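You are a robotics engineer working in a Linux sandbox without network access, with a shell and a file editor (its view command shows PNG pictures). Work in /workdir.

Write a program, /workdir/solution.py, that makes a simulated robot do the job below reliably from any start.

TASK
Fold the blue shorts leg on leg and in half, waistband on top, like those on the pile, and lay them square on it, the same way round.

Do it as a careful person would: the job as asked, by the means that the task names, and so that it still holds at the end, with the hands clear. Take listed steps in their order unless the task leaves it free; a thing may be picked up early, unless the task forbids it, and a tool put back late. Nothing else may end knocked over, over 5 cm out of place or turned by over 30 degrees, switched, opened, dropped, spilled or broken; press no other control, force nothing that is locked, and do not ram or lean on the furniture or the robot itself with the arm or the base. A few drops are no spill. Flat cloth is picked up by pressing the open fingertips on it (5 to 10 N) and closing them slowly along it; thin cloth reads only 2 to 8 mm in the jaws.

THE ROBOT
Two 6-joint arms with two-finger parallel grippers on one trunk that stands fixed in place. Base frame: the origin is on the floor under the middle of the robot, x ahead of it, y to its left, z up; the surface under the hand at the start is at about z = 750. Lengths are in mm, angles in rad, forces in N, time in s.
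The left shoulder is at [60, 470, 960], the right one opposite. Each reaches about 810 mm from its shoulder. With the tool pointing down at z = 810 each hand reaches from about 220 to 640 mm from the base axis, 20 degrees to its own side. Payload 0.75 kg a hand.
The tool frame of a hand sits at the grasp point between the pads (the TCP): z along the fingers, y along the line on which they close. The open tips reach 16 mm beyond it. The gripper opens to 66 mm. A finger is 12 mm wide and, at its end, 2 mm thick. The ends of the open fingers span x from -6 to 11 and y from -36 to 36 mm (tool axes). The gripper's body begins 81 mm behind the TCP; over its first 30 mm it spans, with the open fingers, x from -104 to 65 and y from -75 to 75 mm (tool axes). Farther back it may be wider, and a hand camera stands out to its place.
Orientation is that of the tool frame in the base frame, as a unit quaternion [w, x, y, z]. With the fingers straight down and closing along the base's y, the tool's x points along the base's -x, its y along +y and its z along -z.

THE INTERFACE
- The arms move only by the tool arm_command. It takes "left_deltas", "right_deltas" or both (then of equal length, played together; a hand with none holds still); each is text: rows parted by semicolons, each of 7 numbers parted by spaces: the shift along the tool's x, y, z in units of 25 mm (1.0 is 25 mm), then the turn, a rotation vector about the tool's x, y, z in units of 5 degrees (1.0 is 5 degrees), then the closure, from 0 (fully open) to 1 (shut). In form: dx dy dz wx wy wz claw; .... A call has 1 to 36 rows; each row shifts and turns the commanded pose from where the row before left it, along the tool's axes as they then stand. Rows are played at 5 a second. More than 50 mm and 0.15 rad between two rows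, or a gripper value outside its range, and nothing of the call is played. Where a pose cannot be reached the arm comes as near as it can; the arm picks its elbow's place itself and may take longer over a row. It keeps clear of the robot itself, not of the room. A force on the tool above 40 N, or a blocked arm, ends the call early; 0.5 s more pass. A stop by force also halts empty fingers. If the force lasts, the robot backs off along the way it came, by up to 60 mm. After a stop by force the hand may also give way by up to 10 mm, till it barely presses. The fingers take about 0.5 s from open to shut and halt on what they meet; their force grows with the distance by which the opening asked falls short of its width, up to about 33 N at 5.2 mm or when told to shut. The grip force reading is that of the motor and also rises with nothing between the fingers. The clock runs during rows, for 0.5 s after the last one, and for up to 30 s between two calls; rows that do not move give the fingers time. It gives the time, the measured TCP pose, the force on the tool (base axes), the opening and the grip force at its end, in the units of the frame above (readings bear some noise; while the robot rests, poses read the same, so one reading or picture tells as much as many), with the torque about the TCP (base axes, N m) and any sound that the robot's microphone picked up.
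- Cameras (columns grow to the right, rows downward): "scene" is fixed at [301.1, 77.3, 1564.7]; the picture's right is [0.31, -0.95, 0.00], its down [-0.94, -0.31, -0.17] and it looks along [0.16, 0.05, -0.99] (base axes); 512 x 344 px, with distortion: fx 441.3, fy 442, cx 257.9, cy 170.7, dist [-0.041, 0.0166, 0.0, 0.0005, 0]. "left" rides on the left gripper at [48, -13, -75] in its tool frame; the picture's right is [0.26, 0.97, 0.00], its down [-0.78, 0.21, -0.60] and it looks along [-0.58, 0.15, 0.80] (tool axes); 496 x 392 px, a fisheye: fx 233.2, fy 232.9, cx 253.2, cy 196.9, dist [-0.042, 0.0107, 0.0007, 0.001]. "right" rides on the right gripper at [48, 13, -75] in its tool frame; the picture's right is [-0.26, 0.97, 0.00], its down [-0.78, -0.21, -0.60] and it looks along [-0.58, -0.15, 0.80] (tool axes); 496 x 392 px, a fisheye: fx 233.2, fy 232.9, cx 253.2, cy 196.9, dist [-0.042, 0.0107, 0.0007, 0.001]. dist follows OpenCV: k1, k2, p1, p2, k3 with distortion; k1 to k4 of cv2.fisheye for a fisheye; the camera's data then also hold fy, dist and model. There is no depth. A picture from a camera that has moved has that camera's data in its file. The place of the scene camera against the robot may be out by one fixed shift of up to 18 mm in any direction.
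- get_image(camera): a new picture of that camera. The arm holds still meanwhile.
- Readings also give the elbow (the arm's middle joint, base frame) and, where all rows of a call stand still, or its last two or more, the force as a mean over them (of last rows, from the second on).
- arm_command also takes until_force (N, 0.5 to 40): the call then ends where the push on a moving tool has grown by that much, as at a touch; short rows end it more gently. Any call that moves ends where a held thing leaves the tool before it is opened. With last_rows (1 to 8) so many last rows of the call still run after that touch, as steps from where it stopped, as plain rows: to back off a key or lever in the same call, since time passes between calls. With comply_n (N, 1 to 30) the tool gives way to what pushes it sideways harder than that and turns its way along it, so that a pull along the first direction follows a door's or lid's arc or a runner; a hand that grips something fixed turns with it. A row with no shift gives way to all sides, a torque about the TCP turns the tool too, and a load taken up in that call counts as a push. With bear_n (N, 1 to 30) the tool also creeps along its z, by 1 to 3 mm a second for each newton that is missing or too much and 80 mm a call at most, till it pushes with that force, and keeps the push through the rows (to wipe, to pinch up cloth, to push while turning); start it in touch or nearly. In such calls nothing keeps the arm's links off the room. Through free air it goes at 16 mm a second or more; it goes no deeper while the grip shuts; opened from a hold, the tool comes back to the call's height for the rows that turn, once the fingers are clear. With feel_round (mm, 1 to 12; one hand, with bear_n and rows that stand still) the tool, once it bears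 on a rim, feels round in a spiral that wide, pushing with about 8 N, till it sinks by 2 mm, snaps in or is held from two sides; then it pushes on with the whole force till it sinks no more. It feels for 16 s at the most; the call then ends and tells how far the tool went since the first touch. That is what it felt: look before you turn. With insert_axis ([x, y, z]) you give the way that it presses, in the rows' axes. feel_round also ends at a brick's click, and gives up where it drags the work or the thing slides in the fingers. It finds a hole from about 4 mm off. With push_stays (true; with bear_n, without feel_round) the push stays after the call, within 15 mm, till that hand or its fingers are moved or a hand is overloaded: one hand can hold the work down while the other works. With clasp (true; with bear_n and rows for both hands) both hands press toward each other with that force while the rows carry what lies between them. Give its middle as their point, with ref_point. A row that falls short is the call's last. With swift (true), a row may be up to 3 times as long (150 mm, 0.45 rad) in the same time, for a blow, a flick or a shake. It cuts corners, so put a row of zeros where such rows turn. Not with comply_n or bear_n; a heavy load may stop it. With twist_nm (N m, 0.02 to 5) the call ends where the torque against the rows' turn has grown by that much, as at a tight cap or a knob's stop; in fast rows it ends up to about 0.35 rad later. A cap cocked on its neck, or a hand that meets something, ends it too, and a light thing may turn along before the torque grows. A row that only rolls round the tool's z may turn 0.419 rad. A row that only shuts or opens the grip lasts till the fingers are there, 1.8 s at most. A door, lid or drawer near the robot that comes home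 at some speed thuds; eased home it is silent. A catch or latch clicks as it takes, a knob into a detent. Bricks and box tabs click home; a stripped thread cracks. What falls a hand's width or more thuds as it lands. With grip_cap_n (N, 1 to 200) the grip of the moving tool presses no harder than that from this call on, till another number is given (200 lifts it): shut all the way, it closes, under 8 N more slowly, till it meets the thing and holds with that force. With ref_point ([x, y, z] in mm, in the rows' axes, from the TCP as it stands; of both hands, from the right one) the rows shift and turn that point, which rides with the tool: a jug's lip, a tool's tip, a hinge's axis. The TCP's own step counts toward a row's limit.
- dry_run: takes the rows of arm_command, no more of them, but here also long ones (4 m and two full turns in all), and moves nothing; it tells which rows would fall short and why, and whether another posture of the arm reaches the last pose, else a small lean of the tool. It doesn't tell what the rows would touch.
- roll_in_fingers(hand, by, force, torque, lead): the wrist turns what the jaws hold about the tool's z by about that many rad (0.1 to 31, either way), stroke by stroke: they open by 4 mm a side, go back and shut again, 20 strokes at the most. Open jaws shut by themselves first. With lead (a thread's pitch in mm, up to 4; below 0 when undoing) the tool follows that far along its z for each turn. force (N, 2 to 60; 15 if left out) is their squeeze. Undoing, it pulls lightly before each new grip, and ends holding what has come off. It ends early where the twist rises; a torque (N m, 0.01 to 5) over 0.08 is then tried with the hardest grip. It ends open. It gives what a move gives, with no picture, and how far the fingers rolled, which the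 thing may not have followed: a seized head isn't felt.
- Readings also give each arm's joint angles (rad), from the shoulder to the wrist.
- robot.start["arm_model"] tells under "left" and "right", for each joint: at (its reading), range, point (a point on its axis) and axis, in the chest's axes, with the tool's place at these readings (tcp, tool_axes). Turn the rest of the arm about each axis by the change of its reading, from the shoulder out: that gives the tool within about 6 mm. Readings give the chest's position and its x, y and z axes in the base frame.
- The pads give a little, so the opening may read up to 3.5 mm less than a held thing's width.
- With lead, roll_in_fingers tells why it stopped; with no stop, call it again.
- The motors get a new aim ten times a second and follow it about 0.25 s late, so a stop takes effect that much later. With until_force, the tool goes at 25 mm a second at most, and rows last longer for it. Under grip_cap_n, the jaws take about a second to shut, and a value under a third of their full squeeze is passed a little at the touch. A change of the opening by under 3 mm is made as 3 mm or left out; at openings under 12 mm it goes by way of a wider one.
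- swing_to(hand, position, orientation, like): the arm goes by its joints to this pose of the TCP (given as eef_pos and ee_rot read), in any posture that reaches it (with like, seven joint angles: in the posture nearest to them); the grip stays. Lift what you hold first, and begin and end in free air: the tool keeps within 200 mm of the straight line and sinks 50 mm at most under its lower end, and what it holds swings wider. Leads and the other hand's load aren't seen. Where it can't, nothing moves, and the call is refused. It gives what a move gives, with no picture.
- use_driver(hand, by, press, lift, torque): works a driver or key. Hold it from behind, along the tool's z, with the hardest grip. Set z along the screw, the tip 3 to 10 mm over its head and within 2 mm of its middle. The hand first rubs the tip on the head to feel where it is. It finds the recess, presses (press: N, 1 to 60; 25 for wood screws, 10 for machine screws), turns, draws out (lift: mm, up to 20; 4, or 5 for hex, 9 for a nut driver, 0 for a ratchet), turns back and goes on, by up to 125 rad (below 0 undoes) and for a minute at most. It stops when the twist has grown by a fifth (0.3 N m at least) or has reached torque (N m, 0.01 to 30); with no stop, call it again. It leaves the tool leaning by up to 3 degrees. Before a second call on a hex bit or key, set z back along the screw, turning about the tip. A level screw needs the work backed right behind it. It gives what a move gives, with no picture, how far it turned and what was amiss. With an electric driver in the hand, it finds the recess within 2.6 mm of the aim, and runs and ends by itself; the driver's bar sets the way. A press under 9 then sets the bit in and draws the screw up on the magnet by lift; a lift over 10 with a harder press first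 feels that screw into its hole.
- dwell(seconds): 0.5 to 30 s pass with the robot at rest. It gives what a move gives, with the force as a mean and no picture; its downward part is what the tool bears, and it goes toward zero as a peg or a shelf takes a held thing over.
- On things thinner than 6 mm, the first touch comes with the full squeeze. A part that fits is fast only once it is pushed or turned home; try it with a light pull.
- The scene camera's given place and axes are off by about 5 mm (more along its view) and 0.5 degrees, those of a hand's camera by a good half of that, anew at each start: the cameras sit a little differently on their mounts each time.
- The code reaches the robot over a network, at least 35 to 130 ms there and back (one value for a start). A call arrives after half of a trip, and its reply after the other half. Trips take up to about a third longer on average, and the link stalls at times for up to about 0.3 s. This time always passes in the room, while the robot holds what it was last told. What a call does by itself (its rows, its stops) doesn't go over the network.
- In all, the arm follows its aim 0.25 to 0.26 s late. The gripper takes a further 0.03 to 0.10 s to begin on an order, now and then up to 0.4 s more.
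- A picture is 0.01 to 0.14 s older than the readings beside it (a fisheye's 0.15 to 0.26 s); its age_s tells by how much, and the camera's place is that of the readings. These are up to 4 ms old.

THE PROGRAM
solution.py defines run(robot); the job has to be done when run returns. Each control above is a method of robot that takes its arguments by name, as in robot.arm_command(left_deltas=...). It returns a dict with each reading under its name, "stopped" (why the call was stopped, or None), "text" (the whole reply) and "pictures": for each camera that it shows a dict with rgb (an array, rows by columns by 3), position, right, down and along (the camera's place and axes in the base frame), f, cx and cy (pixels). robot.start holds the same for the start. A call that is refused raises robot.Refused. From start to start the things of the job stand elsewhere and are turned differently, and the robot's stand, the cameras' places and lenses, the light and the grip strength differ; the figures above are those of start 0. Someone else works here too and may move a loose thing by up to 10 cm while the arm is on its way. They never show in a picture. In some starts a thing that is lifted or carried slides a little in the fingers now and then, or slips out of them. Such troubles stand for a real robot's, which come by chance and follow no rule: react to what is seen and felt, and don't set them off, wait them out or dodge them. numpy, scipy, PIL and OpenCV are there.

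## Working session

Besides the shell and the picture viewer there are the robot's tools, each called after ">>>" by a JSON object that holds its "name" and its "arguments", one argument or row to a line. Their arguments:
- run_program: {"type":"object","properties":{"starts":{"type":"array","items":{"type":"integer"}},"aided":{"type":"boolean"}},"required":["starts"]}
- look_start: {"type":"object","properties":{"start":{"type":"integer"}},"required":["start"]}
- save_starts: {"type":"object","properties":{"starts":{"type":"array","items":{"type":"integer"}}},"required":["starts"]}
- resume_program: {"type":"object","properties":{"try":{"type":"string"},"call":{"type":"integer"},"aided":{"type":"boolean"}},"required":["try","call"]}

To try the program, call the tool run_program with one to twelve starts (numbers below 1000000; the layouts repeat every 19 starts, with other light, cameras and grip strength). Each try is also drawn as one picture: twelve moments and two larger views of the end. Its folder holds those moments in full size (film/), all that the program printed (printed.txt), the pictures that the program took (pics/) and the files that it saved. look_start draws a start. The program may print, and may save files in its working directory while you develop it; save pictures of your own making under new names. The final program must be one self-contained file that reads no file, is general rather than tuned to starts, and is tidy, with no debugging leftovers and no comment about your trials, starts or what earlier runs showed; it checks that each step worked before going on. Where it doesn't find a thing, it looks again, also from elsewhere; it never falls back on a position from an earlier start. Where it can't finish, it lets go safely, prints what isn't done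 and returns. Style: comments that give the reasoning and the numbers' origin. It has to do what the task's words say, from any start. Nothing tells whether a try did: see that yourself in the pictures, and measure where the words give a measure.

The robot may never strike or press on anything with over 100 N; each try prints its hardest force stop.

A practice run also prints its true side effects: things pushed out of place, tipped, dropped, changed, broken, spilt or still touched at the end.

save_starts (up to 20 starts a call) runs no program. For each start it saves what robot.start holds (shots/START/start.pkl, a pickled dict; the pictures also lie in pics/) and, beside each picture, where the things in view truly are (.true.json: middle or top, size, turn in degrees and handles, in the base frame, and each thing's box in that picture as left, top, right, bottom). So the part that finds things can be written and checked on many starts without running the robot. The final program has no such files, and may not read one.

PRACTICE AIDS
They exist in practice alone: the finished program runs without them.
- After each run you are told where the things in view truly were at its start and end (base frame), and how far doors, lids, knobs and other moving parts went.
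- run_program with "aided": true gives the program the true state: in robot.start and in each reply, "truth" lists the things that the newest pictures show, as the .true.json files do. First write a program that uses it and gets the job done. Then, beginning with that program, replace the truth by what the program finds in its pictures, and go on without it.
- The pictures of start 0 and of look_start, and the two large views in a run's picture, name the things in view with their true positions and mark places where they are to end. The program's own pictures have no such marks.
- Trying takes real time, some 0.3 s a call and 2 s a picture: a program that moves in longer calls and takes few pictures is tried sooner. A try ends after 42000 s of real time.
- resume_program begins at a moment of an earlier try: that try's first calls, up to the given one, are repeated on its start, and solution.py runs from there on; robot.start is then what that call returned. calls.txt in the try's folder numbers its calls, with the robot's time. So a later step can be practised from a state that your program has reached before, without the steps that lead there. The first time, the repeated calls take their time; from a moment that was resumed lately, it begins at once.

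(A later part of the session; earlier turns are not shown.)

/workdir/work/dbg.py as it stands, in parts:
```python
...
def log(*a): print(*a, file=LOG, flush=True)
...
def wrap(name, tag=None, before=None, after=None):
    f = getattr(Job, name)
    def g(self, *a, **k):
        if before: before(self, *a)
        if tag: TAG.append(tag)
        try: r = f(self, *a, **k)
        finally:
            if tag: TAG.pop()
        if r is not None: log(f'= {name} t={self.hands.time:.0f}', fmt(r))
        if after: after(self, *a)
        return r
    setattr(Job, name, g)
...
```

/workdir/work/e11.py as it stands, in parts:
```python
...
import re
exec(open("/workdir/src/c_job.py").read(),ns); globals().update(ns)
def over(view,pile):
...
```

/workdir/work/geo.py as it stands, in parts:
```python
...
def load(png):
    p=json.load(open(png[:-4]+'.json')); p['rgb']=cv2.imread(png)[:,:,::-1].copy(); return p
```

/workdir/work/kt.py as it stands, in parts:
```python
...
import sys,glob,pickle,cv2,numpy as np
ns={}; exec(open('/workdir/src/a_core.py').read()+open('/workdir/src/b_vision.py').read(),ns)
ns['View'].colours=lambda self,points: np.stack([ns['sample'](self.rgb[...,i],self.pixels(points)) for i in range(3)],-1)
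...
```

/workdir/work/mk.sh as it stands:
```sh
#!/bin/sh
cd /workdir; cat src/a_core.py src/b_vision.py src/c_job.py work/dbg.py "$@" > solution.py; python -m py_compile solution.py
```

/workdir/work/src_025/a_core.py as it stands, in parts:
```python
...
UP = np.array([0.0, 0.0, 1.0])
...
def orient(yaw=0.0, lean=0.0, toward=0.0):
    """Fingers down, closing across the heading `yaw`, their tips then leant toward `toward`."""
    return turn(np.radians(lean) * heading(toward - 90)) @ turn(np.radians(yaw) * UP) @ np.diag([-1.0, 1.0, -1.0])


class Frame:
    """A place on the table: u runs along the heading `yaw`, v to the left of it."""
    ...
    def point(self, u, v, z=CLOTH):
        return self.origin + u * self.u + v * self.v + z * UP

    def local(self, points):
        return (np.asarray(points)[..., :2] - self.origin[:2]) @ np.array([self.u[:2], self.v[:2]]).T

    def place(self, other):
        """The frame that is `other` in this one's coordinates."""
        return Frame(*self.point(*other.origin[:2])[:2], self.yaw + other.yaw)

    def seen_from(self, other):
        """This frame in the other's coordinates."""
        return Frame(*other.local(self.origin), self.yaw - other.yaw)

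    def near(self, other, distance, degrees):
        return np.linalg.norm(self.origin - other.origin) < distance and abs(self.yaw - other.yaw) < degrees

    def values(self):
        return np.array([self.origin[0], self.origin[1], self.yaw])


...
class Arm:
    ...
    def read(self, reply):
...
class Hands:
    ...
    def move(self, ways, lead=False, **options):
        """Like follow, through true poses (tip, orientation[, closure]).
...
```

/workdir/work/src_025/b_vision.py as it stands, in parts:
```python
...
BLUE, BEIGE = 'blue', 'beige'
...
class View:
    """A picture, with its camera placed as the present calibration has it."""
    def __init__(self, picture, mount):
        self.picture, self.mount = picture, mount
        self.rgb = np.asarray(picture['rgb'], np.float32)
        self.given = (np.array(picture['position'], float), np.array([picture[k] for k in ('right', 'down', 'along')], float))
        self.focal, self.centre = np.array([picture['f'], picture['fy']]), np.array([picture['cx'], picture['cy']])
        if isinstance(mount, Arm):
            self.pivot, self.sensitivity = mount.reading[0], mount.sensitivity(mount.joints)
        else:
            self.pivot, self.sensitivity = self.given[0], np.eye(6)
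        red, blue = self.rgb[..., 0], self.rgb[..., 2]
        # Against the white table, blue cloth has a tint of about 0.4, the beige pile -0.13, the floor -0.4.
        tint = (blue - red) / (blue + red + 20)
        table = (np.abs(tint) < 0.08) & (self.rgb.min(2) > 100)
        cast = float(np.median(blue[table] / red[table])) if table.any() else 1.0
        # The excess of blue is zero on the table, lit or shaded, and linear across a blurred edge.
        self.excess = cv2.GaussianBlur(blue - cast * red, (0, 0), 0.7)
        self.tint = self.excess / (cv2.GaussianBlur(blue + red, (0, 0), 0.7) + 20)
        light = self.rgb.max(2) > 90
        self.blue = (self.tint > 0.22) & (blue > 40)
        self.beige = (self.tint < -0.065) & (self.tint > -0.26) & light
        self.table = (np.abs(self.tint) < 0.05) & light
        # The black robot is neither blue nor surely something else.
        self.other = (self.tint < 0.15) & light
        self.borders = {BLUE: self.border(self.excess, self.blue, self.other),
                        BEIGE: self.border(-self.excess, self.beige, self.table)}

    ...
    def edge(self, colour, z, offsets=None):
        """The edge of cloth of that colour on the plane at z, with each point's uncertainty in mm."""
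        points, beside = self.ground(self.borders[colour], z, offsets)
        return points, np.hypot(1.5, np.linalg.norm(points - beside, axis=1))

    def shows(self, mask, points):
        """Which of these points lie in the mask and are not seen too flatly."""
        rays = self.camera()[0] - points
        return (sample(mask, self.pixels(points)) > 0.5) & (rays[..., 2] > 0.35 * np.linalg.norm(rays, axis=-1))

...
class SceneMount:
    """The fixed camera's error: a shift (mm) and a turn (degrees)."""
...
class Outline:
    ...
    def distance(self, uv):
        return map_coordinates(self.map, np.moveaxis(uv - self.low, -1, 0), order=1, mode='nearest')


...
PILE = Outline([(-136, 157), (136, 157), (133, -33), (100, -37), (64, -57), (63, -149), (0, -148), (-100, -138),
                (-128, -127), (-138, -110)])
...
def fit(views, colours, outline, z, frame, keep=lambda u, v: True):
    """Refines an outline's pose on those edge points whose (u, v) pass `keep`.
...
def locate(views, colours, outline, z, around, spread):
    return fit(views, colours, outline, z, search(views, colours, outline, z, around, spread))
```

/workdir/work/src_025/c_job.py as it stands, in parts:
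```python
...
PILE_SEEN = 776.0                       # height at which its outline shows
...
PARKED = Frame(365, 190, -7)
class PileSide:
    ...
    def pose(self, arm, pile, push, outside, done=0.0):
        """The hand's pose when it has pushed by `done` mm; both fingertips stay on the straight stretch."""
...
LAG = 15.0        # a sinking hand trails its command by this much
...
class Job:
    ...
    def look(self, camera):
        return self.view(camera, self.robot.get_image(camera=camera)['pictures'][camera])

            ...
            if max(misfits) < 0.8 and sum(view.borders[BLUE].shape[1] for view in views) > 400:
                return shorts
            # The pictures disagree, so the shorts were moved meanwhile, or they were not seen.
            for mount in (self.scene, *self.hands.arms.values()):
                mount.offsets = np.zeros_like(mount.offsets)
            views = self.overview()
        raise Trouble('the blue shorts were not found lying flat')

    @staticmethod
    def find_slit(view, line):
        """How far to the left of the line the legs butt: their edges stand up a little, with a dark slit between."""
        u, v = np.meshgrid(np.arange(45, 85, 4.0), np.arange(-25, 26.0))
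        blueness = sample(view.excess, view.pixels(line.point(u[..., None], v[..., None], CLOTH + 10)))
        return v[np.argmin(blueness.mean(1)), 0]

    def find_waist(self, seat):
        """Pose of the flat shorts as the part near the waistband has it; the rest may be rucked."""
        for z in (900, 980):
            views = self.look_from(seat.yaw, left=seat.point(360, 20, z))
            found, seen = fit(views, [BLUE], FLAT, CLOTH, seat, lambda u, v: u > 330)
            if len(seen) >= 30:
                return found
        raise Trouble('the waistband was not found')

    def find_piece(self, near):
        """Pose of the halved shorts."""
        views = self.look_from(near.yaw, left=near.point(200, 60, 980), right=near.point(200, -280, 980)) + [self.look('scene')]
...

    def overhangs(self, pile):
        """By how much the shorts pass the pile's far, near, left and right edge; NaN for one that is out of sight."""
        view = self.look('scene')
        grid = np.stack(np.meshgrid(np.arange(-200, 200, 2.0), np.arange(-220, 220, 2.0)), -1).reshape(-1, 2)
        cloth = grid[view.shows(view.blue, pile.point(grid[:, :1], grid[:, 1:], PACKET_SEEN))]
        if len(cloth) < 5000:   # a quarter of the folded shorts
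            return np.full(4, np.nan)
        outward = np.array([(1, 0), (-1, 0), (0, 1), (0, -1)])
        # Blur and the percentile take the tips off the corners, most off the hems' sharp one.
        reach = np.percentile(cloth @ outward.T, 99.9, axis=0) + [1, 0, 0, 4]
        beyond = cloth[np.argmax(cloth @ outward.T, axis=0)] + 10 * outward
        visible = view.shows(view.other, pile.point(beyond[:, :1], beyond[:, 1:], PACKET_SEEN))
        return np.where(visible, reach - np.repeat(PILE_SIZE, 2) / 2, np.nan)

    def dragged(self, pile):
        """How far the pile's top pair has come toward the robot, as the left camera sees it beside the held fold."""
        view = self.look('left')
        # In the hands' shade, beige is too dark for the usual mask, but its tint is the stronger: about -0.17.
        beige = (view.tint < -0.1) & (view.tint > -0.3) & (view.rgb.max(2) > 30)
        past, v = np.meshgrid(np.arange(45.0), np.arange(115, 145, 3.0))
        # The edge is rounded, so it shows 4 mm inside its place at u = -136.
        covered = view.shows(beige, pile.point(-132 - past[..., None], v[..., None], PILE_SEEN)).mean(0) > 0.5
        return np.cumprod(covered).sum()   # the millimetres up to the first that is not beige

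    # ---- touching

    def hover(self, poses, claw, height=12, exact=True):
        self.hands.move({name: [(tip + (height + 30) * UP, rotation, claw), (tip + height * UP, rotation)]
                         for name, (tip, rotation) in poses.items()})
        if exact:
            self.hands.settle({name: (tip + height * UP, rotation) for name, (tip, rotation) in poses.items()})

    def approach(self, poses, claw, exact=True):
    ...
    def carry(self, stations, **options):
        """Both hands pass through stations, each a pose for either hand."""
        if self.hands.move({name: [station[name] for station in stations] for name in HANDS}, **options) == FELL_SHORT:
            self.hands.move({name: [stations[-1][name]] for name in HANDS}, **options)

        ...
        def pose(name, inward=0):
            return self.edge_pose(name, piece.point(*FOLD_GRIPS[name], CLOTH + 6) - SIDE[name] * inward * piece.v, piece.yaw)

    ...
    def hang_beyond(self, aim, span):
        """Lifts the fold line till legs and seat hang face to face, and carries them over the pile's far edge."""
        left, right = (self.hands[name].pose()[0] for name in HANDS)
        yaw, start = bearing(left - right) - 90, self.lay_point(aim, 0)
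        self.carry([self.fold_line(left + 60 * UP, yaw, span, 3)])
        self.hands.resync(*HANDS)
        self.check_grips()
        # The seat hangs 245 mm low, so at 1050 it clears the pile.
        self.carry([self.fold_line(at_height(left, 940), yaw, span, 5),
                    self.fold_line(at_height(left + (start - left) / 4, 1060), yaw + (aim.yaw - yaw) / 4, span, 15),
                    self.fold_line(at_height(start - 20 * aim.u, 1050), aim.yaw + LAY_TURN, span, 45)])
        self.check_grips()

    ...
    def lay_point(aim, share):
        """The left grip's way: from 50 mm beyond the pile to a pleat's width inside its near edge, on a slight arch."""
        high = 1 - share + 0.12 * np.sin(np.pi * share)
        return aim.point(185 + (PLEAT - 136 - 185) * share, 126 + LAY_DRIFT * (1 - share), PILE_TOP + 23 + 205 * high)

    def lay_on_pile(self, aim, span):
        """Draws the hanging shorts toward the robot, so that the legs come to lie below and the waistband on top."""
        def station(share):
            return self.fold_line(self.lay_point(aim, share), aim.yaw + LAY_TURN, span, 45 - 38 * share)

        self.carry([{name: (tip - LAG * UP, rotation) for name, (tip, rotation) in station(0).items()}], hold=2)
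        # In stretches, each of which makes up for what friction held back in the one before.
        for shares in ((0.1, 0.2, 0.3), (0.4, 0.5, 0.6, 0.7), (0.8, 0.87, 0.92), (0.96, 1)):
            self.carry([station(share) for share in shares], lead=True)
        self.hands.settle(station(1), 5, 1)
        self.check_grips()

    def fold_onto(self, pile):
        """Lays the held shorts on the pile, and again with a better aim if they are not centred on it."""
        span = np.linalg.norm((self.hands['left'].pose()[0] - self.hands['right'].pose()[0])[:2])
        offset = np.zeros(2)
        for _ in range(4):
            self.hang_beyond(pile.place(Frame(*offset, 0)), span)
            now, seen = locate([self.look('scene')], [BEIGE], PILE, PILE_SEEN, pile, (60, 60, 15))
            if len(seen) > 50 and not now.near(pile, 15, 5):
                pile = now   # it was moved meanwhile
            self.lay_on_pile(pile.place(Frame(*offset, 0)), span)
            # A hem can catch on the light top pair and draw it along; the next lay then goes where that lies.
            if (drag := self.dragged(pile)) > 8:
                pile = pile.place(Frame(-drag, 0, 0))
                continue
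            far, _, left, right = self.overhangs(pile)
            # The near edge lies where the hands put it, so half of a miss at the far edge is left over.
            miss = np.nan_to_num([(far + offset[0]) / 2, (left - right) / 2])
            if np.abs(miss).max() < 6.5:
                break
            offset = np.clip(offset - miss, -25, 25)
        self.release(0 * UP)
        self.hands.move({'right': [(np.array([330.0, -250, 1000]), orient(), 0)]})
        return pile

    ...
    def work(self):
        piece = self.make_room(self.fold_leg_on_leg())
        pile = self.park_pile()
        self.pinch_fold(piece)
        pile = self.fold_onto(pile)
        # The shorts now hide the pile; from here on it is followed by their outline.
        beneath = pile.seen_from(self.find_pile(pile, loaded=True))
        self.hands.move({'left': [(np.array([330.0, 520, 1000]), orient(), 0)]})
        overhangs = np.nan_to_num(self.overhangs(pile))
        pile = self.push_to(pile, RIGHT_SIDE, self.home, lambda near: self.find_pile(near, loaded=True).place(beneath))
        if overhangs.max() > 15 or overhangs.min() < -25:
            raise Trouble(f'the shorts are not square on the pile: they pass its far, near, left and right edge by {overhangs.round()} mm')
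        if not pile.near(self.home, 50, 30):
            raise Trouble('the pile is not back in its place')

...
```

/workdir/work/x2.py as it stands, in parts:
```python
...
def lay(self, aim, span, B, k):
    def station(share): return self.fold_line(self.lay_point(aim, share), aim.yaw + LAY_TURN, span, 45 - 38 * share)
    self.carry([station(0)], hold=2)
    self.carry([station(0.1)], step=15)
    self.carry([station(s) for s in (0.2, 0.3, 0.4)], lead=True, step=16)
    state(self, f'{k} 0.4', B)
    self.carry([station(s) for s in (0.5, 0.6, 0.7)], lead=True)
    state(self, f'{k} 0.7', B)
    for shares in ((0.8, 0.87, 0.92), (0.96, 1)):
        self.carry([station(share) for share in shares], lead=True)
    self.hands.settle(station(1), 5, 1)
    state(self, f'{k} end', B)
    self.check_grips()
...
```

```bash
cd /workdir; python3 - <<'EOF'
def sub(f,a,b):
    s=open(f).read(); assert s.count(a)==1,(f,a[:60],s.count(a)); open(f,'w').write(s.replace(a,b))
B,C='src/b_vision.py','src/c_job.py'
sub(B,"""        self.table = (np.abs(self.tint) < 0.05) & light
""","""        # In deep shade, beige is too dark for that mask, but its tint is the stronger: about -0.17.
        self.shaded = (self.tint < -0.1) & (self.tint > -0.3) & (self.rgb.max(2) > 30)
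        self.table = (np.abs(self.tint) < 0.05) & light
""")
sub(C,'''    def overhangs(self, pile):
        """By how much the shorts pass the pile's far, near, left and right edge; NaN for one that is out of sight."""
        view = self.look('scene')
''','''    @staticmethod
    def overhangs(view, pile):
        """By how much the shorts pass the pile's far, near, left and right edge; NaN for one that is out of sight."""
''')
sub(C,"visible = view.shows(view.other, pile","visible = view.shows(view.other | view.shaded, pile")
s=open(C).read(); i=s.index("    def dragged(self, pile):"); j=s.index("    # ---- touching")
s=s[:i]+'''    @staticmethod
    def dragged(pile, before, after):
        """How far the pile's top pair has come toward the robot between two scene pictures; 0 if by under 10 mm."""
        u, v = np.meshgrid(np.arange(-190, -130.0), np.arange(-130, 160, 5.0))
        strip = pile.point(u[..., None], v[..., None], PILE_SEEN)
        was = cv2.dilate(before.shaded.astype(np.uint8), np.ones((5, 5)))
        width = (after.shows(after.shaded, strip) & ~before.shows(was, strip)).sum(1).mean()
        # The margin for blur and the hands hide some 6 mm of the newly beige strip.
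        return width + 6 if width > 4 else 0

'''+s[j:]; open(C,'w').write(s)
sub(C,"        # The seat hangs 245 mm low, so at 1050 it clears the pile.\n","        # The seat's lowest corner hangs 260 mm below the grips, so at 1050 it clears the pile.\n")
sub(C,'''on a slight arch."""
        high = 1 - share + 0.12 * np.sin(np.pi * share)
''','''on a slight arch.

        At its start the seat hangs just clear of the table; the arch sets the hems down on the pile, not beside it.
        """
        high = 1 - share + 0.13 * np.sin(np.pi * share)
''')
sub(C,"PILE_TOP + 23 + 205 * high)","PILE_TOP + 23 + 215 * high)")
sub(C,'''        self.carry([{name: (tip - LAG * UP, rotation) for name, (tip, rotation) in station(0).items()}], hold=2)
        # In stretches, each of which makes up for what friction held back in the one before.
        for shares in ((0.1, 0.2, 0.3), (0.4, 0.5, 0.6, 0.7), (0.8, 0.87, 0.92), (0.96, 1)):
            self.carry([station(share) for share in shares], lead=True)
''','''        self.carry([station(0)], hold=2)
        self.carry([station(0.1)], step=15)
        # In stretches, each of which makes up for what friction held back in the one before,
        # and slowly till the hems are down, so that they do not swing.
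        for shares, step in (((0.2, 0.3, 0.4), 16), ((0.5, 0.6, 0.7), 44), ((0.8, 0.87, 0.92), 44), ((0.96, 1), 44)):
            self.carry([station(share) for share in shares], lead=True, step=step)
''')
s=open(C).read(); i=s.index("        offset = np.zeros(2)\n"); j=s.index("            # The near edge lies where the hands put it")
s=s[:i]+'''        offset, drag = np.zeros(2), 0
        for _ in range(4):
            self.hang_beyond(pile.place(Frame(*offset, 0)), span)
            before = self.look('scene')
            # The hands hide much of the pile, so a pose from afar only counts if more of the edge fits it.
            now, seen = max(fit([before], [BEIGE], PILE, PILE_SEEN, pile),
                            locate([before], [BEIGE], PILE, PILE_SEEN, pile, (60, 60, 15)), key=lambda found: len(found[1]))
            if len(seen) > 40 and (drag or not now.near(pile, 15, 5)):
                pile = now   # it was moved meanwhile
            self.lay_on_pile(pile.place(Frame(*offset, 0)), span)
            after = self.look('scene')
            # Cloth that slides over the light top pair can draw it along; the next lay then goes where that lies.
            if drag := self.dragged(pile, before, after):
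                pile = pile.place(Frame(-drag, 0, 0))
                continue
            far, _, left, right = self.overhangs(after, pile)
'''+s[j:]; open(C,'w').write(s)
sub(C,'''        self.hands.move({'left': [(np.array([330.0, 520, 1000]), orient(), 0)]})
        overhangs = np.nan_to_num(self.overhangs(pile))
''','''        above = self.look('left')
        self.hands.move({'left': [(np.array([330.0, 520, 1000]), orient(), 0)]})
        # Either camera may miss an edge, and each errs by about 5 mm.
        overhangs = np.nan_to_num(np.fmin(self.overhangs(above, pile), self.overhangs(self.look('scene'), pile)))
''')
sub('work/dbg.py',"""    f = getattr(Job, name)
    def g(self, *a, **k):""","""    f = getattr(Job, name)
    if isinstance(Job.__dict__[name], staticmethod): f = (lambda h: lambda self, *a, **k: h(*a, **k))(f)
    def g(self, *a, **k):""")
EOF
grep -n "LAG" src/c_job.py; cd work; cat > e12.py <<'EOF'
from onpile import *
import re,json
exec(open("/workdir/src/c_job.py").read(),ns); globals().update(ns)
for run in ('018','019','024'):
  for d in sorted(glob.glob(f'/workdir/runs/{run}_start*')):
    fs=sorted(glob.glob(d+'/k*.png')); b=None; L=open(d+'/log.txt').read(); m=re.findall(r'= park_pile t=\d+ \[(.*?)\]',L)
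    if not m: continue
    pile=Frame(*map(float,m[0].split())); out=[]
    for f in fs:
        if f.endswith('top2_scene.png'): b=f
        if f.endswith('over_scene.png') and b: out.append('%.0f'%Job.dragged(pile,view(b),view(f))); b=None
    i=[k for k,f in enumerate(fs) if '_over_' in f]; f=[f for f in fs[i[0]:] if f.endswith('pile_left.png')][0]
    print(d[-3:],out,Job.overhangs(view(f),pile).round(),Job.overhangs(view(fs[i[-1]]),pile).round())
def raw(f):
    p=json.load(open(f[:-4]+'.json')); p['rgb']=cv2.imread(f)[...,::-1].copy(); return View(p,SceneMount())
for s,names in ((305,('117','128')),(312,('132','143')),(315,('128','139','150','161'))):
    pile=None
    for n in names:
        v=raw(f'/workdir/runs/025_start{s}/pics/{n}_scene.png')
        if pile is None: pile=locate([v],[BEIGE],PILE,PILE_SEEN,PARKED,(80,80,25))[0]; continue
        a=fit([v],[BEIGE],PILE,PILE_SEEN,pile); b=locate([v],[BEIGE],PILE,PILE_SEEN,pile,(60,60,15))
        print(s,n,a[0].values().round(),len(a[1]),b[0].values().round(),len(b[1])); pile=max(a,b,key=lambda r:len(r[1]))[0]
EOF
python3 e12.py
```

```text
72:LAG = 15.0        # a sinking hand trails its command by this much
358:        self.carry(stations + [self.ridge(HANGING, WAIST_HIGH - LAG, HEM_HIGH - LAG)], hold=3)
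368:                                       low - LAG + (WAIST_HIGH - low) * high, low - LAG + (HEM_HIGH - low) * high))
192 ['0'] [ 12. -11. -10. -16.] [  8.  -9.  nan -14.]
193 ['0', '0'] [ 0.  1.  4. -0.] [ 8. nan -0. -0.]
196 ['0', '0'] [12. -3. -8. -2.] [  4.  nan -10.  -0.]
197 ['0'] [ 5. nan -2. -8.] [ 5. nan nan -6.]
198 ['0', '0'] [ 12.  nan -14. -12.] [  4.  nan -14. -10.]
199 ['0'] [  2.   5.   2. -10.] [  2.  nan   2. -10.]
201 ['0'] [ 7.  1. 10. -6.] [nan nan nan -4.]
202 ['0', '11'] [ 14.  -5. -10.  -6.] [12. -7. -6. -6.]
203 ['0', '0'] [12. -3. -0. -2.] [ 8. nan -0. -2.]
205 ['0'] [  8.  -3.  -2. -14.] [  2.  nan  -0. -12.]
206 ['0'] [  4.   3.  -0. -14.] [  2.  nan   2. -13.]
207 ['0', '0'] [  6.  -0.  -6. -14.] [ 12.   3.  nan -10.]
209 ['0'] [ 7. -1.  6. -8.] [12. nan  4. -6.]
210 ['0'] [-2. nan  2. -2.] [ 2. nan  8. -8.]
211 ['0'] [ 10.  -2.   2. -14.] [  2.  -1.  -0. -12.]
213 ['0'] [ 0.  5.  6. -2.] [-4. nan  8. -6.]
214 ['0', '18'] [  8.   7.  -2. -10.] [ 4. nan -4. -6.]
215 ['0'] [ 9.  1. 10. -2.] [-4. nan  2. -2.]
218 ['0'] [  0.  nan   6. -14.] [  2.  nan   6. -10.]
220 ['0'] [ 0.  3. 10. -8.] [nan nan  4. -6.]
223 ['0', '0'] [12.  1.  4. -4.] [12. nan  2. -0.]
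224 ['0'] [ 0.  3. -2. -2.] [ 0.  7. nan  2.]
226 ['0', '0'] [14. -7. -2. -4.] [10. -9. -2. -4.]
227 ['21'] [ 2.  1. -2. -6.] [ 2.  1. -2. -6.]
228 ['0'] [ 4. -7.  8.  2.] [ 2. nan  6.  6.]
229 ['0', '0'] [ 4. -5.  4. 10.] [ 6. nan  8. 10.]
231 ['0'] [-10.  17. -10.   4.] [ nan  nan -10.   4.]
233 ['0'] [ 3.  3.  4. -0.] [ 0. nan  4.  2.]
235 ['0'] [-4.  5.  4. 15.] [-6. nan  4. 14.]
236 ['0', '0'] [ 6. nan -8. -2.] [ 0. nan -6. -0.]
239 ['0'] [ 6.  1. -2. 10.] [ 6.  1. -4. 14.]
240 ['0', '0'] [ 8. nan  2.  4.] [ 4. nan  4.  9.]
241 ['0', '0'] [10.  5. -0. -0.] [ 5. nan nan  2.]
244 ['0'] [ 4. -3.  4. -4.] [ 0. nan  4. -0.]
245 ['0', '0'] [ 8. -1.  2. -0.] [ 4. nan  2.  4.]
246 ['0'] [ 0. 11. -4.  6.] [-4. nan -4.  4.]
305 128 [358. 212. -10.] 45 [358. 212. -10.] 45
312 143 [363. 188.  -5.] 96 [363. 188.  -5.] 96
315 139 [343. 188. -12.] 69 [343. 188. -12.] 69
315 150 [344. 188. -12.] 72 [344. 188. -12.] 72
315 161 [309. 195. -11.] 47 [309. 195. -11.] 47
```

```bash
cd /workdir; python3 - <<'EOF'
def sub(f,a,b):
    s=open(f).read(); assert s.count(a)==1,(f,a[:60],s.count(a)); open(f,'w').write(s.replace(a,b))
C='src/c_job.py'
sub(C,'''            # The hands hide much of the pile, so a pose from afar only counts if more of the edge fits it.
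            now, seen = max(fit([before], [BEIGE], PILE, PILE_SEEN, pile),
                            locate([before], [BEIGE], PILE, PILE_SEEN, pile, (60, 60, 15)), key=lambda found: len(found[1]))
            if len(seen) > 40 and (drag or not now.near(pile, 15, 5)):
                pile = now   # it was moved meanwhile
''','''            pile = self.follow_pile(before, pile)
''')
sub(C,"        offset, drag = np.zeros(2), 0\n","        offset = np.zeros(2)\n")
sub(C,'''    @staticmethod
    def overhangs(view, pile):''','''    @staticmethod
    def follow_pile(view, pile):
        """The pile's new pose if a scene picture, in which the hands hide much of it, shows it moved; else the old one."""
        now, seen = locate([view], [BEIGE], PILE, PILE_SEEN, pile, (60, 60, 15))
        u, v = np.meshgrid(*[np.arange(-250, 250, 5.0)] * 2)
        grid = pile.point(u[..., None], v[..., None], PILE_SEEN)
        cloth = grid[view.shows(view.beige | view.shaded, grid)]
        # The grippers' light parts can pass for table and mislead the fit. So the new outline
        # also has to take in more of the cloth: 80 cells are a strip of 7 mm along one edge.
        old, new = (np.sum(PILE.distance(pose.local(cloth)) < 0) for pose in (pile, now))
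        return now if len(seen) > 30 and new > old + 80 else pile

    @staticmethod
    def overhangs(view, pile):''')
EOF
cd work; cat > e13.py <<'EOF'
from onpile import *
import re,json
src=open("/workdir/src/c_job.py").read().replace("        return now if len(seen) > 30","        G.append((new-old,len(seen),now.seen_from(pile).values().round().astype(int).tolist()))\n        return now if len(seen) > 30")
ns['G']=G=[]; exec(src,ns); globals().update(ns)
for run in ('018','019','024'):
  for d in sorted(glob.glob(f'/workdir/runs/{run}_start*')):
    L=open(d+'/log.txt').read(); m=re.findall(r'= park_pile t=\d+ \[(.*?)\]',L)
    if not m: continue
    pile=Frame(*map(float,m[0].split())); G.clear()
    for f in sorted(glob.glob(d+'/k*top2_scene.png')): pile=Job.follow_pile(view(f),pile)
    print(d[-3:],*[(int(a),b,c) for a,b,c in G],end=' | ')
print()
def raw(f):
    p=json.load(open(f[:-4]+'.json')); p['rgb']=cv2.imread(f)[...,::-1].copy(); return View(p,SceneMount())
for s,names in ((305,('117','128')),(308,('115','126')),(312,('121','132','143')),(315,('128','139','150','161'))):
    pile=None; G.clear()
    for n in names:
        v=raw(f'/workdir/runs/025_start{s}/pics/{n}_scene.png')
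        if pile is None: pile=locate([v],[BEIGE],PILE,PILE_SEEN,PARKED,(80,80,25))[0]; first=v,pile; continue
        pile=Job.follow_pile(v,pile)
    print(s,*[(int(a),b,c) for a,b,c in G])
    # a pile that was moved by up to 10 cm
    v,p=first; G.clear(); print('   moved:',[Job.follow_pile(v,p.place(Frame(*d))).seen_from(p).values().round().astype(int).tolist() for d in ((30,0,0),(-30,0,0),(0,40,0),(0,-90,0),(70,60,10),(-95,0,-8))])
EOF
python3 e13.py
```

```text
192 (17, 123, [0, -2, 0]) | 193 (32, 103, [3, 0, 0]) (32, 87, [2, 0, 0]) | 196 (16, 124, [0, -2, 0]) (10, 124, [-1, -2, 0]) | 197 (3, 104, [0, -2, 0]) | 198 (-1, 140, [-1, 0, 0]) (-5, 136, [-1, 0, 0]) | 199 (9, 121, [2, -1, -1]) | 201 (9, 40, [0, -2, 0]) | 202 (-2, 106, [1, 2, 0]) (-6, 105, [1, 2, 0]) | 203 (17, 137, [1, -1, 0]) (8, 136, [-1, -1, 0]) | 205 (-5, 91, [-1, 2, 0]) | 206 (-5, 63, [2, 1, 0]) | 207 (0, 90, [3, -1, 0]) (-7, 74, [3, -2, -1]) | 209 (-7, 67, [3, 1, 0]) | 210 (-13, 48, [4, -3, -2]) | 211 (18, 129, [3, -2, 0]) | 213 (-1, 125, [-1, 1, 0]) | 214 (3, 149, [4, -1, 0]) (5, 150, [4, -1, 0]) | 215 (2, 67, [0, -1, 1]) | 218 (20, 90, [1, 0, 0]) | 220 (-8, 61, [-1, 1, -1]) | 223 (14, 74, [0, 0, 0]) (13, 69, [0, 0, 0]) | 224 (-2, 59, [2, -3, -1]) | 226 (-12, 110, [0, -2, 0]) (-5, 109, [0, -2, 0]) | 227 (4, 117, [-1, 0, 0]) | 228 (19, 116, [0, -1, 0]) | 229 (-1, 74, [0, 1, 0]) (0, 67, [0, 2, 0]) | 231 (16, 63, [1, -2, 0]) (77, 47, [-9, -1, -3]) | 233 (-2, 114, [2, -2, 0]) | 235 (18, 130, [2, -1, 0]) | 236 (8, 110, [0, -1, 0]) (6, 104, [-1, -1, 0]) | 239 (17, 116, [1, -2, -1]) | 240 (10, 134, [0, 0, 0]) (10, 126, [0, 0, 0]) | 241 (-31, 85, [4, 0, 1]) (4, 74, [0, 0, 1]) | 244 (-2, 107, [-1, -2, 0]) | 245 (24, 68, [0, -2, 0]) (17, 57, [0, -2, 0]) | 246 (19, 121, [1, -2, 0]) | 
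305 (157, 45, [-22, 3, -6])
   moved: [[0, 0, 0], [0, 0, 0], [0, 0, 0], [0, 0, 0], [0, 0, 0], [0, 0, 0]]
308 (0, 100, [0, 0, 0])
   moved: [[0, 0, 0], [-30, 0, 0], [0, 0, 0], [0, 0, 0], [0, 0, 0], [0, 0, 0]]
312 (7, 107, [0, 0, 0]) (246, 96, [-18, 4, 0])
   moved: [[0, 0, 0], [0, 0, 0], [0, 0, 0], [0, 0, 0], [0, 0, 0], [0, 0, 0]]
315 (395, 69, [-34, 5, -7]) (10, 72, [1, 0, 0]) (-254, 47, [-35, 0, 0])
   moved: [[0, 0, 0], [0, 0, 0], [0, 0, 0], [0, 0, 0], [0, 0, 0], [0, 0, 0]]
```

```bash
cd /workdir; sed -i 's/80 cells are a strip of 7 mm along one edge/60 cells are a strip of 5 mm along one edge/; s/new > old + 80/new > old + 60/' src/c_job.py; cat src/a_core.py src/b_vision.py src/c_job.py > solution.py; cp solution.py work/final_b.py; python3 -m py_compile solution.py && (python3 -m pyflakes solution.py 2>&1 | head); awk 'length>140' solution.py | wc -l; diff work/final_a.py solution.py
```

```text
python3.13: No module named pyflakes
0
332a333,334
>         # In deep shade, beige is too dark for that mask, but its tint is the stronger: about -0.17.
>         self.shaded = (self.tint < -0.1) & (self.tint > -0.3) & (self.rgb.max(2) > 30)
684c686,699
<     def overhangs(self, pile):
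---
>     @staticmethod
>     def follow_pile(view, pile):
>         """The pile's new pose if a scene picture, in which the hands hide much of it, shows it moved; else the old one."""
>         now, seen = locate([view], [BEIGE], PILE, PILE_SEEN, pile, (60, 60, 15))
>         u, v = np.meshgrid(*[np.arange(-250, 250, 5.0)] * 2)
>         grid = pile.point(u[..., None], v[..., None], PILE_SEEN)
>         cloth = grid[view.shows(view.beige | view.shaded, grid)]
>         # The grippers' light parts can pass for table and mislead the fit. So the new outline
>         # also has to take in more of the cloth: 60 cells are a strip of 5 mm along one edge.
>         old, new = (np.sum(PILE.distance(pose.local(cloth)) < 0) for pose in (pile, now))
>         return now if len(seen) > 30 and new > old + 60 else pile
> 
>     @staticmethod
>     def overhangs(view, pile):
686d700
<         view = self.look('scene')
695c709
<         visible = view.shows(view.other, pile.point(beyond[:, :1], beyond[:, 1:], PACKET_SEEN))
---
>         visible = view.shows(view.other | view.shaded, pile.point(beyond[:, :1], beyond[:, 1:], PACKET_SEEN))
698,706c712,720
<     def dragged(self, pile):
<         """How far the pile's top pair has come toward the robot, as the left camera sees it beside the held fold."""
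<         view = self.look('left')
<         # In the hands' shade, beige is too dark for the usual mask, but its tint is the stronger: about -0.17.
<         beige = (view.tint < -0.1) & (view.tint > -0.3) & (view.rgb.max(2) > 30)
<         past, v = np.meshgrid(np.arange(45.0), np.arange(115, 145, 3.0))
<         # The edge is rounded, so it shows 4 mm inside its place at u = -136.
<         covered = view.shows(beige, pile.point(-132 - past[..., None], v[..., None], PILE_SEEN)).mean(0) > 0.5
<         return np.cumprod(covered).sum()   # the millimetres up to the first that is not beige
---
>     @staticmethod
>     def dragged(pile, before, after):
>         """How far the pile's top pair has come toward the robot between two scene pictures; 0 if by under 10 mm."""
>         u, v = np.meshgrid(np.arange(-190, -130.0), np.arange(-130, 160, 5.0))
>         strip = pile.point(u[..., None], v[..., None], PILE_SEEN)
>         was = cv2.dilate(before.shaded.astype(np.uint8), np.ones((5, 5)))
>         width = (after.shows(after.shaded, strip) & ~before.shows(was, strip)).sum(1).mean()
>         # The margin for blur and the hands hide some 6 mm of the newly beige strip.
>         return width + 6 if width > 4 else 0
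1013c1027
<         # The seat hangs 245 mm low, so at 1050 it clears the pile.
---
>         # The seat's lowest corner hangs 260 mm below the grips, so at 1050 it clears the pile.
1021,1023c1035,1040
<         """The left grip's way: from 50 mm beyond the pile to a pleat's width inside its near edge, on a slight arch."""
<         high = 1 - share + 0.12 * np.sin(np.pi * share)
<         return aim.point(185 + (PLEAT - 136 - 185) * share, 126 + LAY_DRIFT * (1 - share), PILE_TOP + 23 + 205 * high)
---
>         """The left grip's way: from 50 mm beyond the pile to a pleat's width inside its near edge, on a slight arch.
> 
>         At its start the seat hangs just clear of the table; the arch sets the hems down on the pile, not beside it.
>         """
>         high = 1 - share + 0.13 * np.sin(np.pi * share)
>         return aim.point(185 + (PLEAT - 136 - 185) * share, 126 + LAY_DRIFT * (1 - share), PILE_TOP + 23 + 215 * high)
1030,1033c1047,1052
<         self.carry([{name: (tip - LAG * UP, rotation) for name, (tip, rotation) in station(0).items()}], hold=2)
<         # In stretches, each of which makes up for what friction held back in the one before.
<         for shares in ((0.1, 0.2, 0.3), (0.4, 0.5, 0.6, 0.7), (0.8, 0.87, 0.92), (0.96, 1)):
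<             self.carry([station(share) for share in shares], lead=True)
---
>         self.carry([station(0)], hold=2)
>         self.carry([station(0.1)], step=15)
>         # In stretches, each of which makes up for what friction held back in the one before,
>         # and slowly till the hems are down, so that they do not swing.
>         for shares, step in (((0.2, 0.3, 0.4), 16), ((0.5, 0.6, 0.7), 44), ((0.8, 0.87, 0.92), 44), ((0.96, 1), 44)):
>             self.carry([station(share) for share in shares], lead=True, step=step)
1043,1045c1062,1063
<             now, seen = locate([self.look('scene')], [BEIGE], PILE, PILE_SEEN, pile, (60, 60, 15))
<             if len(seen) > 50 and not now.near(pile, 15, 5):
<                 pile = now   # it was moved meanwhile
---
>             before = self.look('scene')
>             pile = self.follow_pile(before, pile)
1047,1048c1065,1067
<             # A hem can catch on the light top pair and draw it along; the next lay then goes where that lies.
<             if (drag := self.dragged(pile)) > 8:
---
>             after = self.look('scene')
>             # Cloth that slides over the light top pair can draw it along; the next lay then goes where that lies.
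>             if drag := self.dragged(pile, before, after):
1051c1070
<             far, _, left, right = self.overhangs(pile)
---
>             far, _, left, right = self.overhangs(after, pile)
1069a1089
>         above = self.look('left')
1071c1091,1092
<         overhangs = np.nan_to_num(self.overhangs(pile))
---
>         # Either camera may miss an edge, and each errs by about 5 mm.
>         overhangs = np.nan_to_num(np.fmin(self.overhangs(above, pile), self.overhangs(self.look('scene'), pile)))
```

>>> {"name": "run_program", "arguments": {
  "starts": [316,317,318,319,320,321,322,323,324,327,331,334],
  "aided": false
}}

```text
start 316: the program ran to its end; ended at 219 s after 151 calls; force stops 0; side effects: none; picture: runs/031_start316/film.png
truly, at the start (base frame, mm): blue shorts middle [471.0, -11.0, 753.0], its own corners (two of the hem, then the upper outer ends) [[233.0, -328.0, 756.0], [233.0, 306.0, 756.0], [713.0, 187.0, 756.0], [712.0, -206.0, 760.0]], the middle of its top edge [713.0, -11.0, 753.0], 100% lying open
truly, at the end (base frame, mm): blue shorts middle [382.0, 543.0, 791.0], its own corners (two of the hem, then the upper outer ends) [[433.0, 379.0, 782.0], [444.0, 362.0, 786.0], [532.0, 477.0, 779.0], [519.0, 489.0, 809.0]], the middle of its top edge [533.0, 674.0, 790.0], 31% lying open; folded beige shorts middle [384.0, 528.0, 774.0], turned -94.0 degrees; folded grey shorts middle [375.0, 525.0, 758.0], turned -96.0 degrees; iron heat dial middle [315.0, 891.0, 939.0], turned to 0.0 degrees (shut 0.0, open 270.0); iron middle [300.0, 891.0, 936.0], turned 0.0 degrees
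truly, parts that move: iron heat dial turns from 0 (shut) to 270 (open) degrees: 0 at the start, 0 to 0 on the way, 0 at the end
Done: the shorts lie folded on the pile.

start 317: the program ran to its end; ended at 253 s after 157 calls; force stops 0; side effects: none; picture: runs/031_start317/film.png
truly, at the start (base frame, mm): blue shorts middle [459.0, 52.0, 753.0], its own corners (two of the hem, then the upper outer ends) [[226.0, -269.0, 756.0], [217.0, 366.0, 756.0], [698.0, 254.0, 756.0], [703.0, -140.0, 760.0]], the middle of its top edge [701.0, 55.0, 753.0], 100% lying open
truly, at the end (base frame, mm): blue shorts middle [421.0, 637.0, 791.0], its own corners (two of the hem, then the upper outer ends) [[428.0, 456.0, 783.0], [459.0, 449.0, 787.0], [548.0, 535.0, 784.0], [553.0, 559.0, 801.0]], the middle of its top edge [593.0, 730.0, 785.0], 31% lying open; folded beige shorts middle [428.0, 619.0, 774.0], turned -105.0 degrees; folded grey shorts middle [427.0, 632.0, 758.0], turned -108.0 degrees; iron heat dial middle [315.0, 941.0, 939.0], turned to 0.0 degrees (shut 0.0, open 270.0); iron middle [300.0, 941.0, 936.0], turned 0.0 degrees
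truly, parts that move: iron heat dial turns from 0 (shut) to 270 (open) degrees: 0 at the start, 0 to 0 on the way, 0 at the end
Done: the shorts lie folded on the pile.

start 318: the program ran to its end; ended at 234 s after 157 calls; force stops 0; side effects: none; picture: runs/031_start318/film.png
truly, at the start (base frame, mm): blue shorts middle [449.0, -97.0, 753.0], its own corners (two of the hem, then the upper outer ends) [[230.0, -428.0, 756.0], [193.0, 205.0, 756.0], [678.0, 115.0, 757.0], [701.0, -277.0, 760.0]], the middle of its top edge [690.0, -83.0, 753.0], 100% lying open
truly, at the end (base frame, mm): blue shorts middle [397.0, 502.0, 791.0], its own corners (two of the hem, then the upper outer ends) [[411.0, 325.0, 783.0], [405.0, 318.0, 795.0], [542.0, 421.0, 785.0], [532.0, 422.0, 808.0]], the middle of its top edge [573.0, 607.0, 799.0], 31% lying open; folded beige shorts middle [408.0, 475.0, 774.0], turned -102.0 degrees; folded grey shorts middle [401.0, 477.0, 758.0], turned -105.0 degrees; iron heat dial middle [315.0, 791.0, 939.0], turned to 0.0 degrees (shut 0.0, open 270.0); iron middle [300.0, 791.0, 936.0], turned 0.0 degrees
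truly, parts that move: iron heat dial turns from 0 (shut) to 270 (open) degrees: 0 at the start, 0 to 0 on the way, 0 at the end
Done: the shorts lie folded on the pile.

start 319: the program ran to its end; ended at 207 s after 139 calls; force stops 0; side effects: none; picture: runs/031_start319/film.png
truly, at the start (base frame, mm): blue shorts middle [432.0, 2.0, 753.0], its own corners (two of the hem, then the upper outer ends) [[207.0, -324.0, 756.0], [182.0, 310.0, 756.0], [666.0, 209.0, 757.0], [680.0, -184.0, 760.0]], the middle of its top edge [674.0, 11.0, 753.0], 100% lying open; folded beige shorts middle [426.0, 557.0, 774.0], turned -69.0 degrees; folded grey shorts middle [417.0, 557.0, 758.0], turned -72.0 degrees
truly, at the end (base frame, mm): blue shorts middle [408.0, 560.0, 792.0], its own corners (two of the hem, then the upper outer ends) [[515.0, 416.0, 783.0], [524.0, 416.0, 798.0], [573.0, 564.0, 784.0], [567.0, 565.0, 803.0]], the middle of its top edge [496.0, 744.0, 791.0], 30% lying open; folded beige shorts middle [434.0, 551.0, 774.0], turned -69.0 degrees; folded grey shorts middle [422.0, 559.0, 758.0], turned -71.0 degrees; iron heat dial middle [315.0, 891.0, 939.0], turned to 0.0 degrees (shut 0.0, open 270.0); iron middle [300.0, 891.0, 936.0], turned 0.0 degrees
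truly, parts that move: iron heat dial turns from 0 (shut) to 270 (open) degrees: 0 at the start, 0 to 0 on the way, 0 at the end
Done: the shorts lie folded on the pile.

start 320: the program ran to its end; ended at 227 s after 142 calls; force stops 0; side effects: none; picture: runs/031_start320/film.png
truly, at the start (base frame, mm): blue shorts middle [469.0, -14.0, 753.0], its own corners (two of the hem, then the upper outer ends) [[232.0, -332.0, 756.0], [230.0, 302.0, 757.0], [710.0, 185.0, 757.0], [711.0, -208.0, 760.0]], the middle of its top edge [711.0, -13.0, 753.0], 100% lying open
truly, at the end (base frame, mm): blue shorts middle [406.0, 575.0, 792.0], its own corners (two of the hem, then the upper outer ends) [[472.0, 400.0, 789.0], [497.0, 427.0, 798.0], [569.0, 542.0, 783.0], [562.0, 521.0, 795.0]], the middle of its top edge [546.0, 714.0, 807.0], 32% lying open; folded grey shorts middle [420.0, 540.0, 758.0], turned -88.0 degrees; iron heat dial middle [315.0, 891.0, 939.0], turned to 0.0 degrees (shut 0.0, open 270.0); iron middle [300.0, 891.0, 936.0], turned 0.0 degrees
truly, parts that move: iron heat dial turns from 0 (shut) to 270 (open) degrees: 0 at the start, 0 to 0 on the way, 0 at the end
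Done: the shorts lie folded on the pile.

start 321: the program ran to its end; ended at 211 s after 144 calls; force stops 0; side effects: none; picture: runs/031_start321/film.png
truly, at the start (base frame, mm): blue shorts middle [448.0, 135.0, 753.0], its own corners (two of the hem, then the upper outer ends) [[227.0, -194.0, 756.0], [194.0, 439.0, 756.0], [679.0, 346.0, 757.0], [699.0, -47.0, 760.0]], the middle of its top edge [689.0, 147.0, 753.0], 100% lying open; folded beige shorts middle [383.0, 646.0, 774.0], turned -90.0 degrees; folded grey shorts middle [375.0, 634.0, 758.0], turned -93.0 degrees
truly, at the end (base frame, mm): blue shorts middle [381.0, 660.0, 791.0], its own corners (two of the hem, then the upper outer ends) [[438.0, 498.0, 783.0], [449.0, 495.0, 795.0], [553.0, 615.0, 784.0], [531.0, 607.0, 801.0]], the middle of its top edge [532.0, 798.0, 803.0], 32% lying open; folded beige shorts middle [404.0, 638.0, 774.0], turned -89.0 degrees; folded grey shorts middle [397.0, 623.0, 758.0], turned -90.0 degrees; iron heat dial middle [315.0, 991.0, 939.0], turned to 0.0 degrees (shut 0.0, open 270.0); iron middle [300.0, 991.0, 936.0], turned 0.0 degrees
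truly, parts that move: iron heat dial turns from 0 (shut) to 270 (open) degrees: 0 at the start, 0 to 0 on the way, 0 at the end
Done: the shorts lie folded on the pile.

start 322: the program ran to its end; ended at 250 s after 147 calls; force stops 0; side effects: none; picture: runs/031_start322/film.png
truly, at the start (base frame, mm): blue shorts middle [448.0, 85.0, 753.0], its own corners (two of the hem, then the upper outer ends) [[227.0, -244.0, 756.0], [194.0, 389.0, 756.0], [679.0, 296.0, 757.0], [699.0, -97.0, 760.0]], the middle of its top edge [689.0, 97.0, 753.0], 100% lying open; folded beige shorts middle [370.0, 603.0, 774.0], turned -83.0 degrees; folded grey shorts middle [365.0, 593.0, 758.0], turned -85.0 degrees
truly, at the end (base frame, mm): blue shorts middle [371.0, 613.0, 791.0], its own corners (two of the hem, then the upper outer ends) [[448.0, 455.0, 783.0], [463.0, 453.0, 795.0], [537.0, 583.0, 779.0], [523.0, 585.0, 810.0]], the middle of its top edge [497.0, 771.0, 796.0], 31% lying open; folded beige shorts middle [388.0, 599.0, 774.0], turned -81.0 degrees; iron heat dial middle [315.0, 941.0, 939.0], turned to 0.0 degrees (shut 0.0, open 270.0); iron middle [300.0, 941.0, 936.0], turned 0.0 degrees
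truly, parts that move: iron heat dial turns from 0 (shut) to 270 (open) degrees: 0 at the start, 0 to 0 on the way, 0 at the end
Done: the shorts lie folded on the pile.

start 323: the program ran to its end; ended at 222 s after 143 calls; force stops 0; side effects: none; picture: runs/031_start323/film.png
truly, at the start (base frame, mm): blue shorts middle [498.0, 135.0, 753.0], its own corners (two of the hem, then the upper outer ends) [[277.0, -194.0, 756.0], [244.0, 439.0, 756.0], [729.0, 346.0, 757.0], [749.0, -47.0, 760.0]], the middle of its top edge [739.0, 147.0, 753.0], 100% lying open; folded beige shorts middle [402.0, 659.0, 774.0], turned -93.0 degrees; folded grey shorts middle [393.0, 651.0, 758.0], turned -96.0 degrees
truly, at the end (base frame, mm): blue shorts middle [405.0, 680.0, 791.0], its own corners (two of the hem, then the upper outer ends) [[437.0, 496.0, 783.0], [451.0, 492.0, 798.0], [558.0, 618.0, 785.0], [549.0, 615.0, 802.0]], the middle of its top edge [563.0, 808.0, 795.0], 31% lying open; folded beige shorts middle [420.0, 656.0, 774.0], turned -96.0 degrees; folded grey shorts middle [411.0, 662.0, 758.0], turned -101.0 degrees; iron heat dial middle [365.0, 991.0, 939.0], turned to 0.0 degrees (shut 0.0, open 270.0); iron middle [350.0, 991.0, 936.0], turned 0.0 degrees
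truly, parts that move: iron heat dial turns from 0 (shut) to 270 (open) degrees: 0 at the start, 0 to 0 on the way, 0 at the end
Done: the shorts lie folded on the pile.

start 324: the program ran to its end; ended at 225 s after 152 calls; force stops 0; side effects: none; picture: runs/031_start324/film.png
truly, at the start (base frame, mm): blue shorts middle [494.0, -110.0, 753.0], its own corners (two of the hem, then the upper outer ends) [[304.0, -458.0, 756.0], [213.0, 170.0, 756.0], [705.0, 121.0, 756.0], [761.0, -269.0, 760.0]], the middle of its top edge [733.0, -76.0, 753.0], 100% lying open; folded beige shorts middle [375.0, 459.0, 774.0], turned -92.0 degrees; folded grey shorts middle [367.0, 448.0, 758.0], turned -94.0 degrees
truly, at the end (base frame, mm): blue shorts middle [394.0, 460.0, 791.0], its own corners (two of the hem, then the upper outer ends) [[430.0, 293.0, 783.0], [426.0, 282.0, 794.0], [554.0, 395.0, 778.0], [535.0, 386.0, 802.0]], the middle of its top edge [559.0, 578.0, 805.0], 31% lying open; folded beige shorts middle [405.0, 444.0, 774.0], turned -94.0 degrees; folded grey shorts middle [394.0, 445.0, 758.0], turned -97.0 degrees; iron heat dial middle [315.0, 791.0, 939.0], turned to 0.0 degrees (shut 0.0, open 270.0); iron middle [300.0, 791.0, 936.0], turned 0.0 degrees
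truly, parts that move: iron heat dial turns from 0 (shut) to 270 (open) degrees: 0 at the start, 0 to 0 on the way, 0 at the end
Done: the shorts lie folded on the pile.

start 327: the program ran to its end; ended at 215 s after 141 calls; force stops 0; side effects: none; picture: runs/031_start327/film.png
truly, at the start (base frame, mm): blue shorts middle [448.0, -65.0, 753.0], its own corners (two of the hem, then the upper outer ends) [[227.0, -394.0, 756.0], [194.0, 239.0, 756.0], [679.0, 146.0, 757.0], [699.0, -247.0, 760.0]], the middle of its top edge [689.0, -53.0, 753.0], 100% lying open
truly, at the end (base frame, mm): blue shorts middle [437.0, 441.0, 791.0], its own corners (two of the hem, then the upper outer ends) [[470.0, 259.0, 782.0], [487.0, 273.0, 803.0], [592.0, 386.0, 783.0], [582.0, 368.0, 796.0]], the middle of its top edge [597.0, 560.0, 807.0], 31% lying open; folded beige shorts middle [454.0, 419.0, 774.0], turned -94.0 degrees; folded grey shorts middle [445.0, 421.0, 758.0], turned -97.0 degrees; iron heat dial middle [315.0, 791.0, 939.0], turned to 0.0 degrees (shut 0.0, open 270.0); iron middle [300.0, 791.0, 936.0], turned 0.0 degrees
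truly, parts that move: iron heat dial turns from 0 (shut) to 270 (open) degrees: 0 at the start, 0 to 0 on the way, 0 at the end
Done: the shorts lie folded on the pile.

start 331: the program ran to its end; ended at 217 s after 145 calls; force stops 0; side effects: none; picture: runs/031_start331/film.png
truly, at the start (base frame, mm): blue shorts middle [431.0, 17.0, 753.0], its own corners (two of the hem, then the upper outer ends) [[192.0, -299.0, 756.0], [194.0, 335.0, 756.0], [673.0, 215.0, 756.0], [671.0, -179.0, 760.0]], the middle of its top edge [673.0, 16.0, 753.0], 100% lying open
truly, at the end (base frame, mm): blue shorts middle [346.0, 596.0, 792.0], its own corners (two of the hem, then the upper outer ends) [[413.0, 426.0, 783.0], [435.0, 434.0, 800.0], [498.0, 563.0, 783.0], [502.0, 557.0, 804.0]], the middle of its top edge [476.0, 750.0, 797.0], 31% lying open; folded beige shorts middle [368.0, 576.0, 774.0], turned -84.0 degrees; folded grey shorts middle [359.0, 574.0, 758.0], turned -88.0 degrees; iron heat dial middle [315.0, 941.0, 939.0], turned to 0.0 degrees (shut 0.0, open 270.0); iron middle [300.0, 941.0, 936.0], turned 0.0 degrees
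truly, parts that move: iron heat dial turns from 0 (shut) to 270 (open) degrees: 0 at the start, 0 to 0 on the way, 0 at the end
Done: the shorts lie folded on the pile.

start 334: the program ran to its end; ended at 241 s after 165 calls; force stops 0; side effects: none; picture: runs/031_start334/film.png
truly, at the start (base frame, mm): blue shorts middle [448.0, -65.0, 753.0], its own corners (two of the hem, then the upper outer ends) [[227.0, -394.0, 756.0], [194.0, 239.0, 756.0], [679.0, 146.0, 757.0], [699.0, -247.0, 760.0]], the middle of its top edge [689.0, -53.0, 753.0], 100% lying open; folded beige shorts middle [400.0, 443.0, 774.0], turned -109.0 degrees; folded grey shorts middle [400.0, 445.0, 758.0], turned -111.0 degrees
truly, at the end (base frame, mm): blue shorts middle [396.0, 455.0, 791.0], its own corners (two of the hem, then the upper outer ends) [[398.0, 272.0, 783.0], [391.0, 265.0, 786.0], [545.0, 368.0, 784.0], [522.0, 369.0, 803.0]], the middle of its top edge [574.0, 557.0, 799.0], 32% lying open; folded beige shorts middle [408.0, 432.0, 774.0], turned -108.0 degrees; folded grey shorts middle [406.0, 434.0, 758.0], turned -110.0 degrees; iron heat dial middle [315.0, 791.0, 939.0], turned to 0.0 degrees (shut 0.0, open 270.0); iron middle [300.0, 791.0, 936.0], turned 0.0 degrees
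truly, parts that move: iron heat dial turns from 0 (shut) to 270 (open) degrees: 0 at the start, 0 to 0 on the way, 0 at the end
Done: the shorts lie folded on the pile.
```

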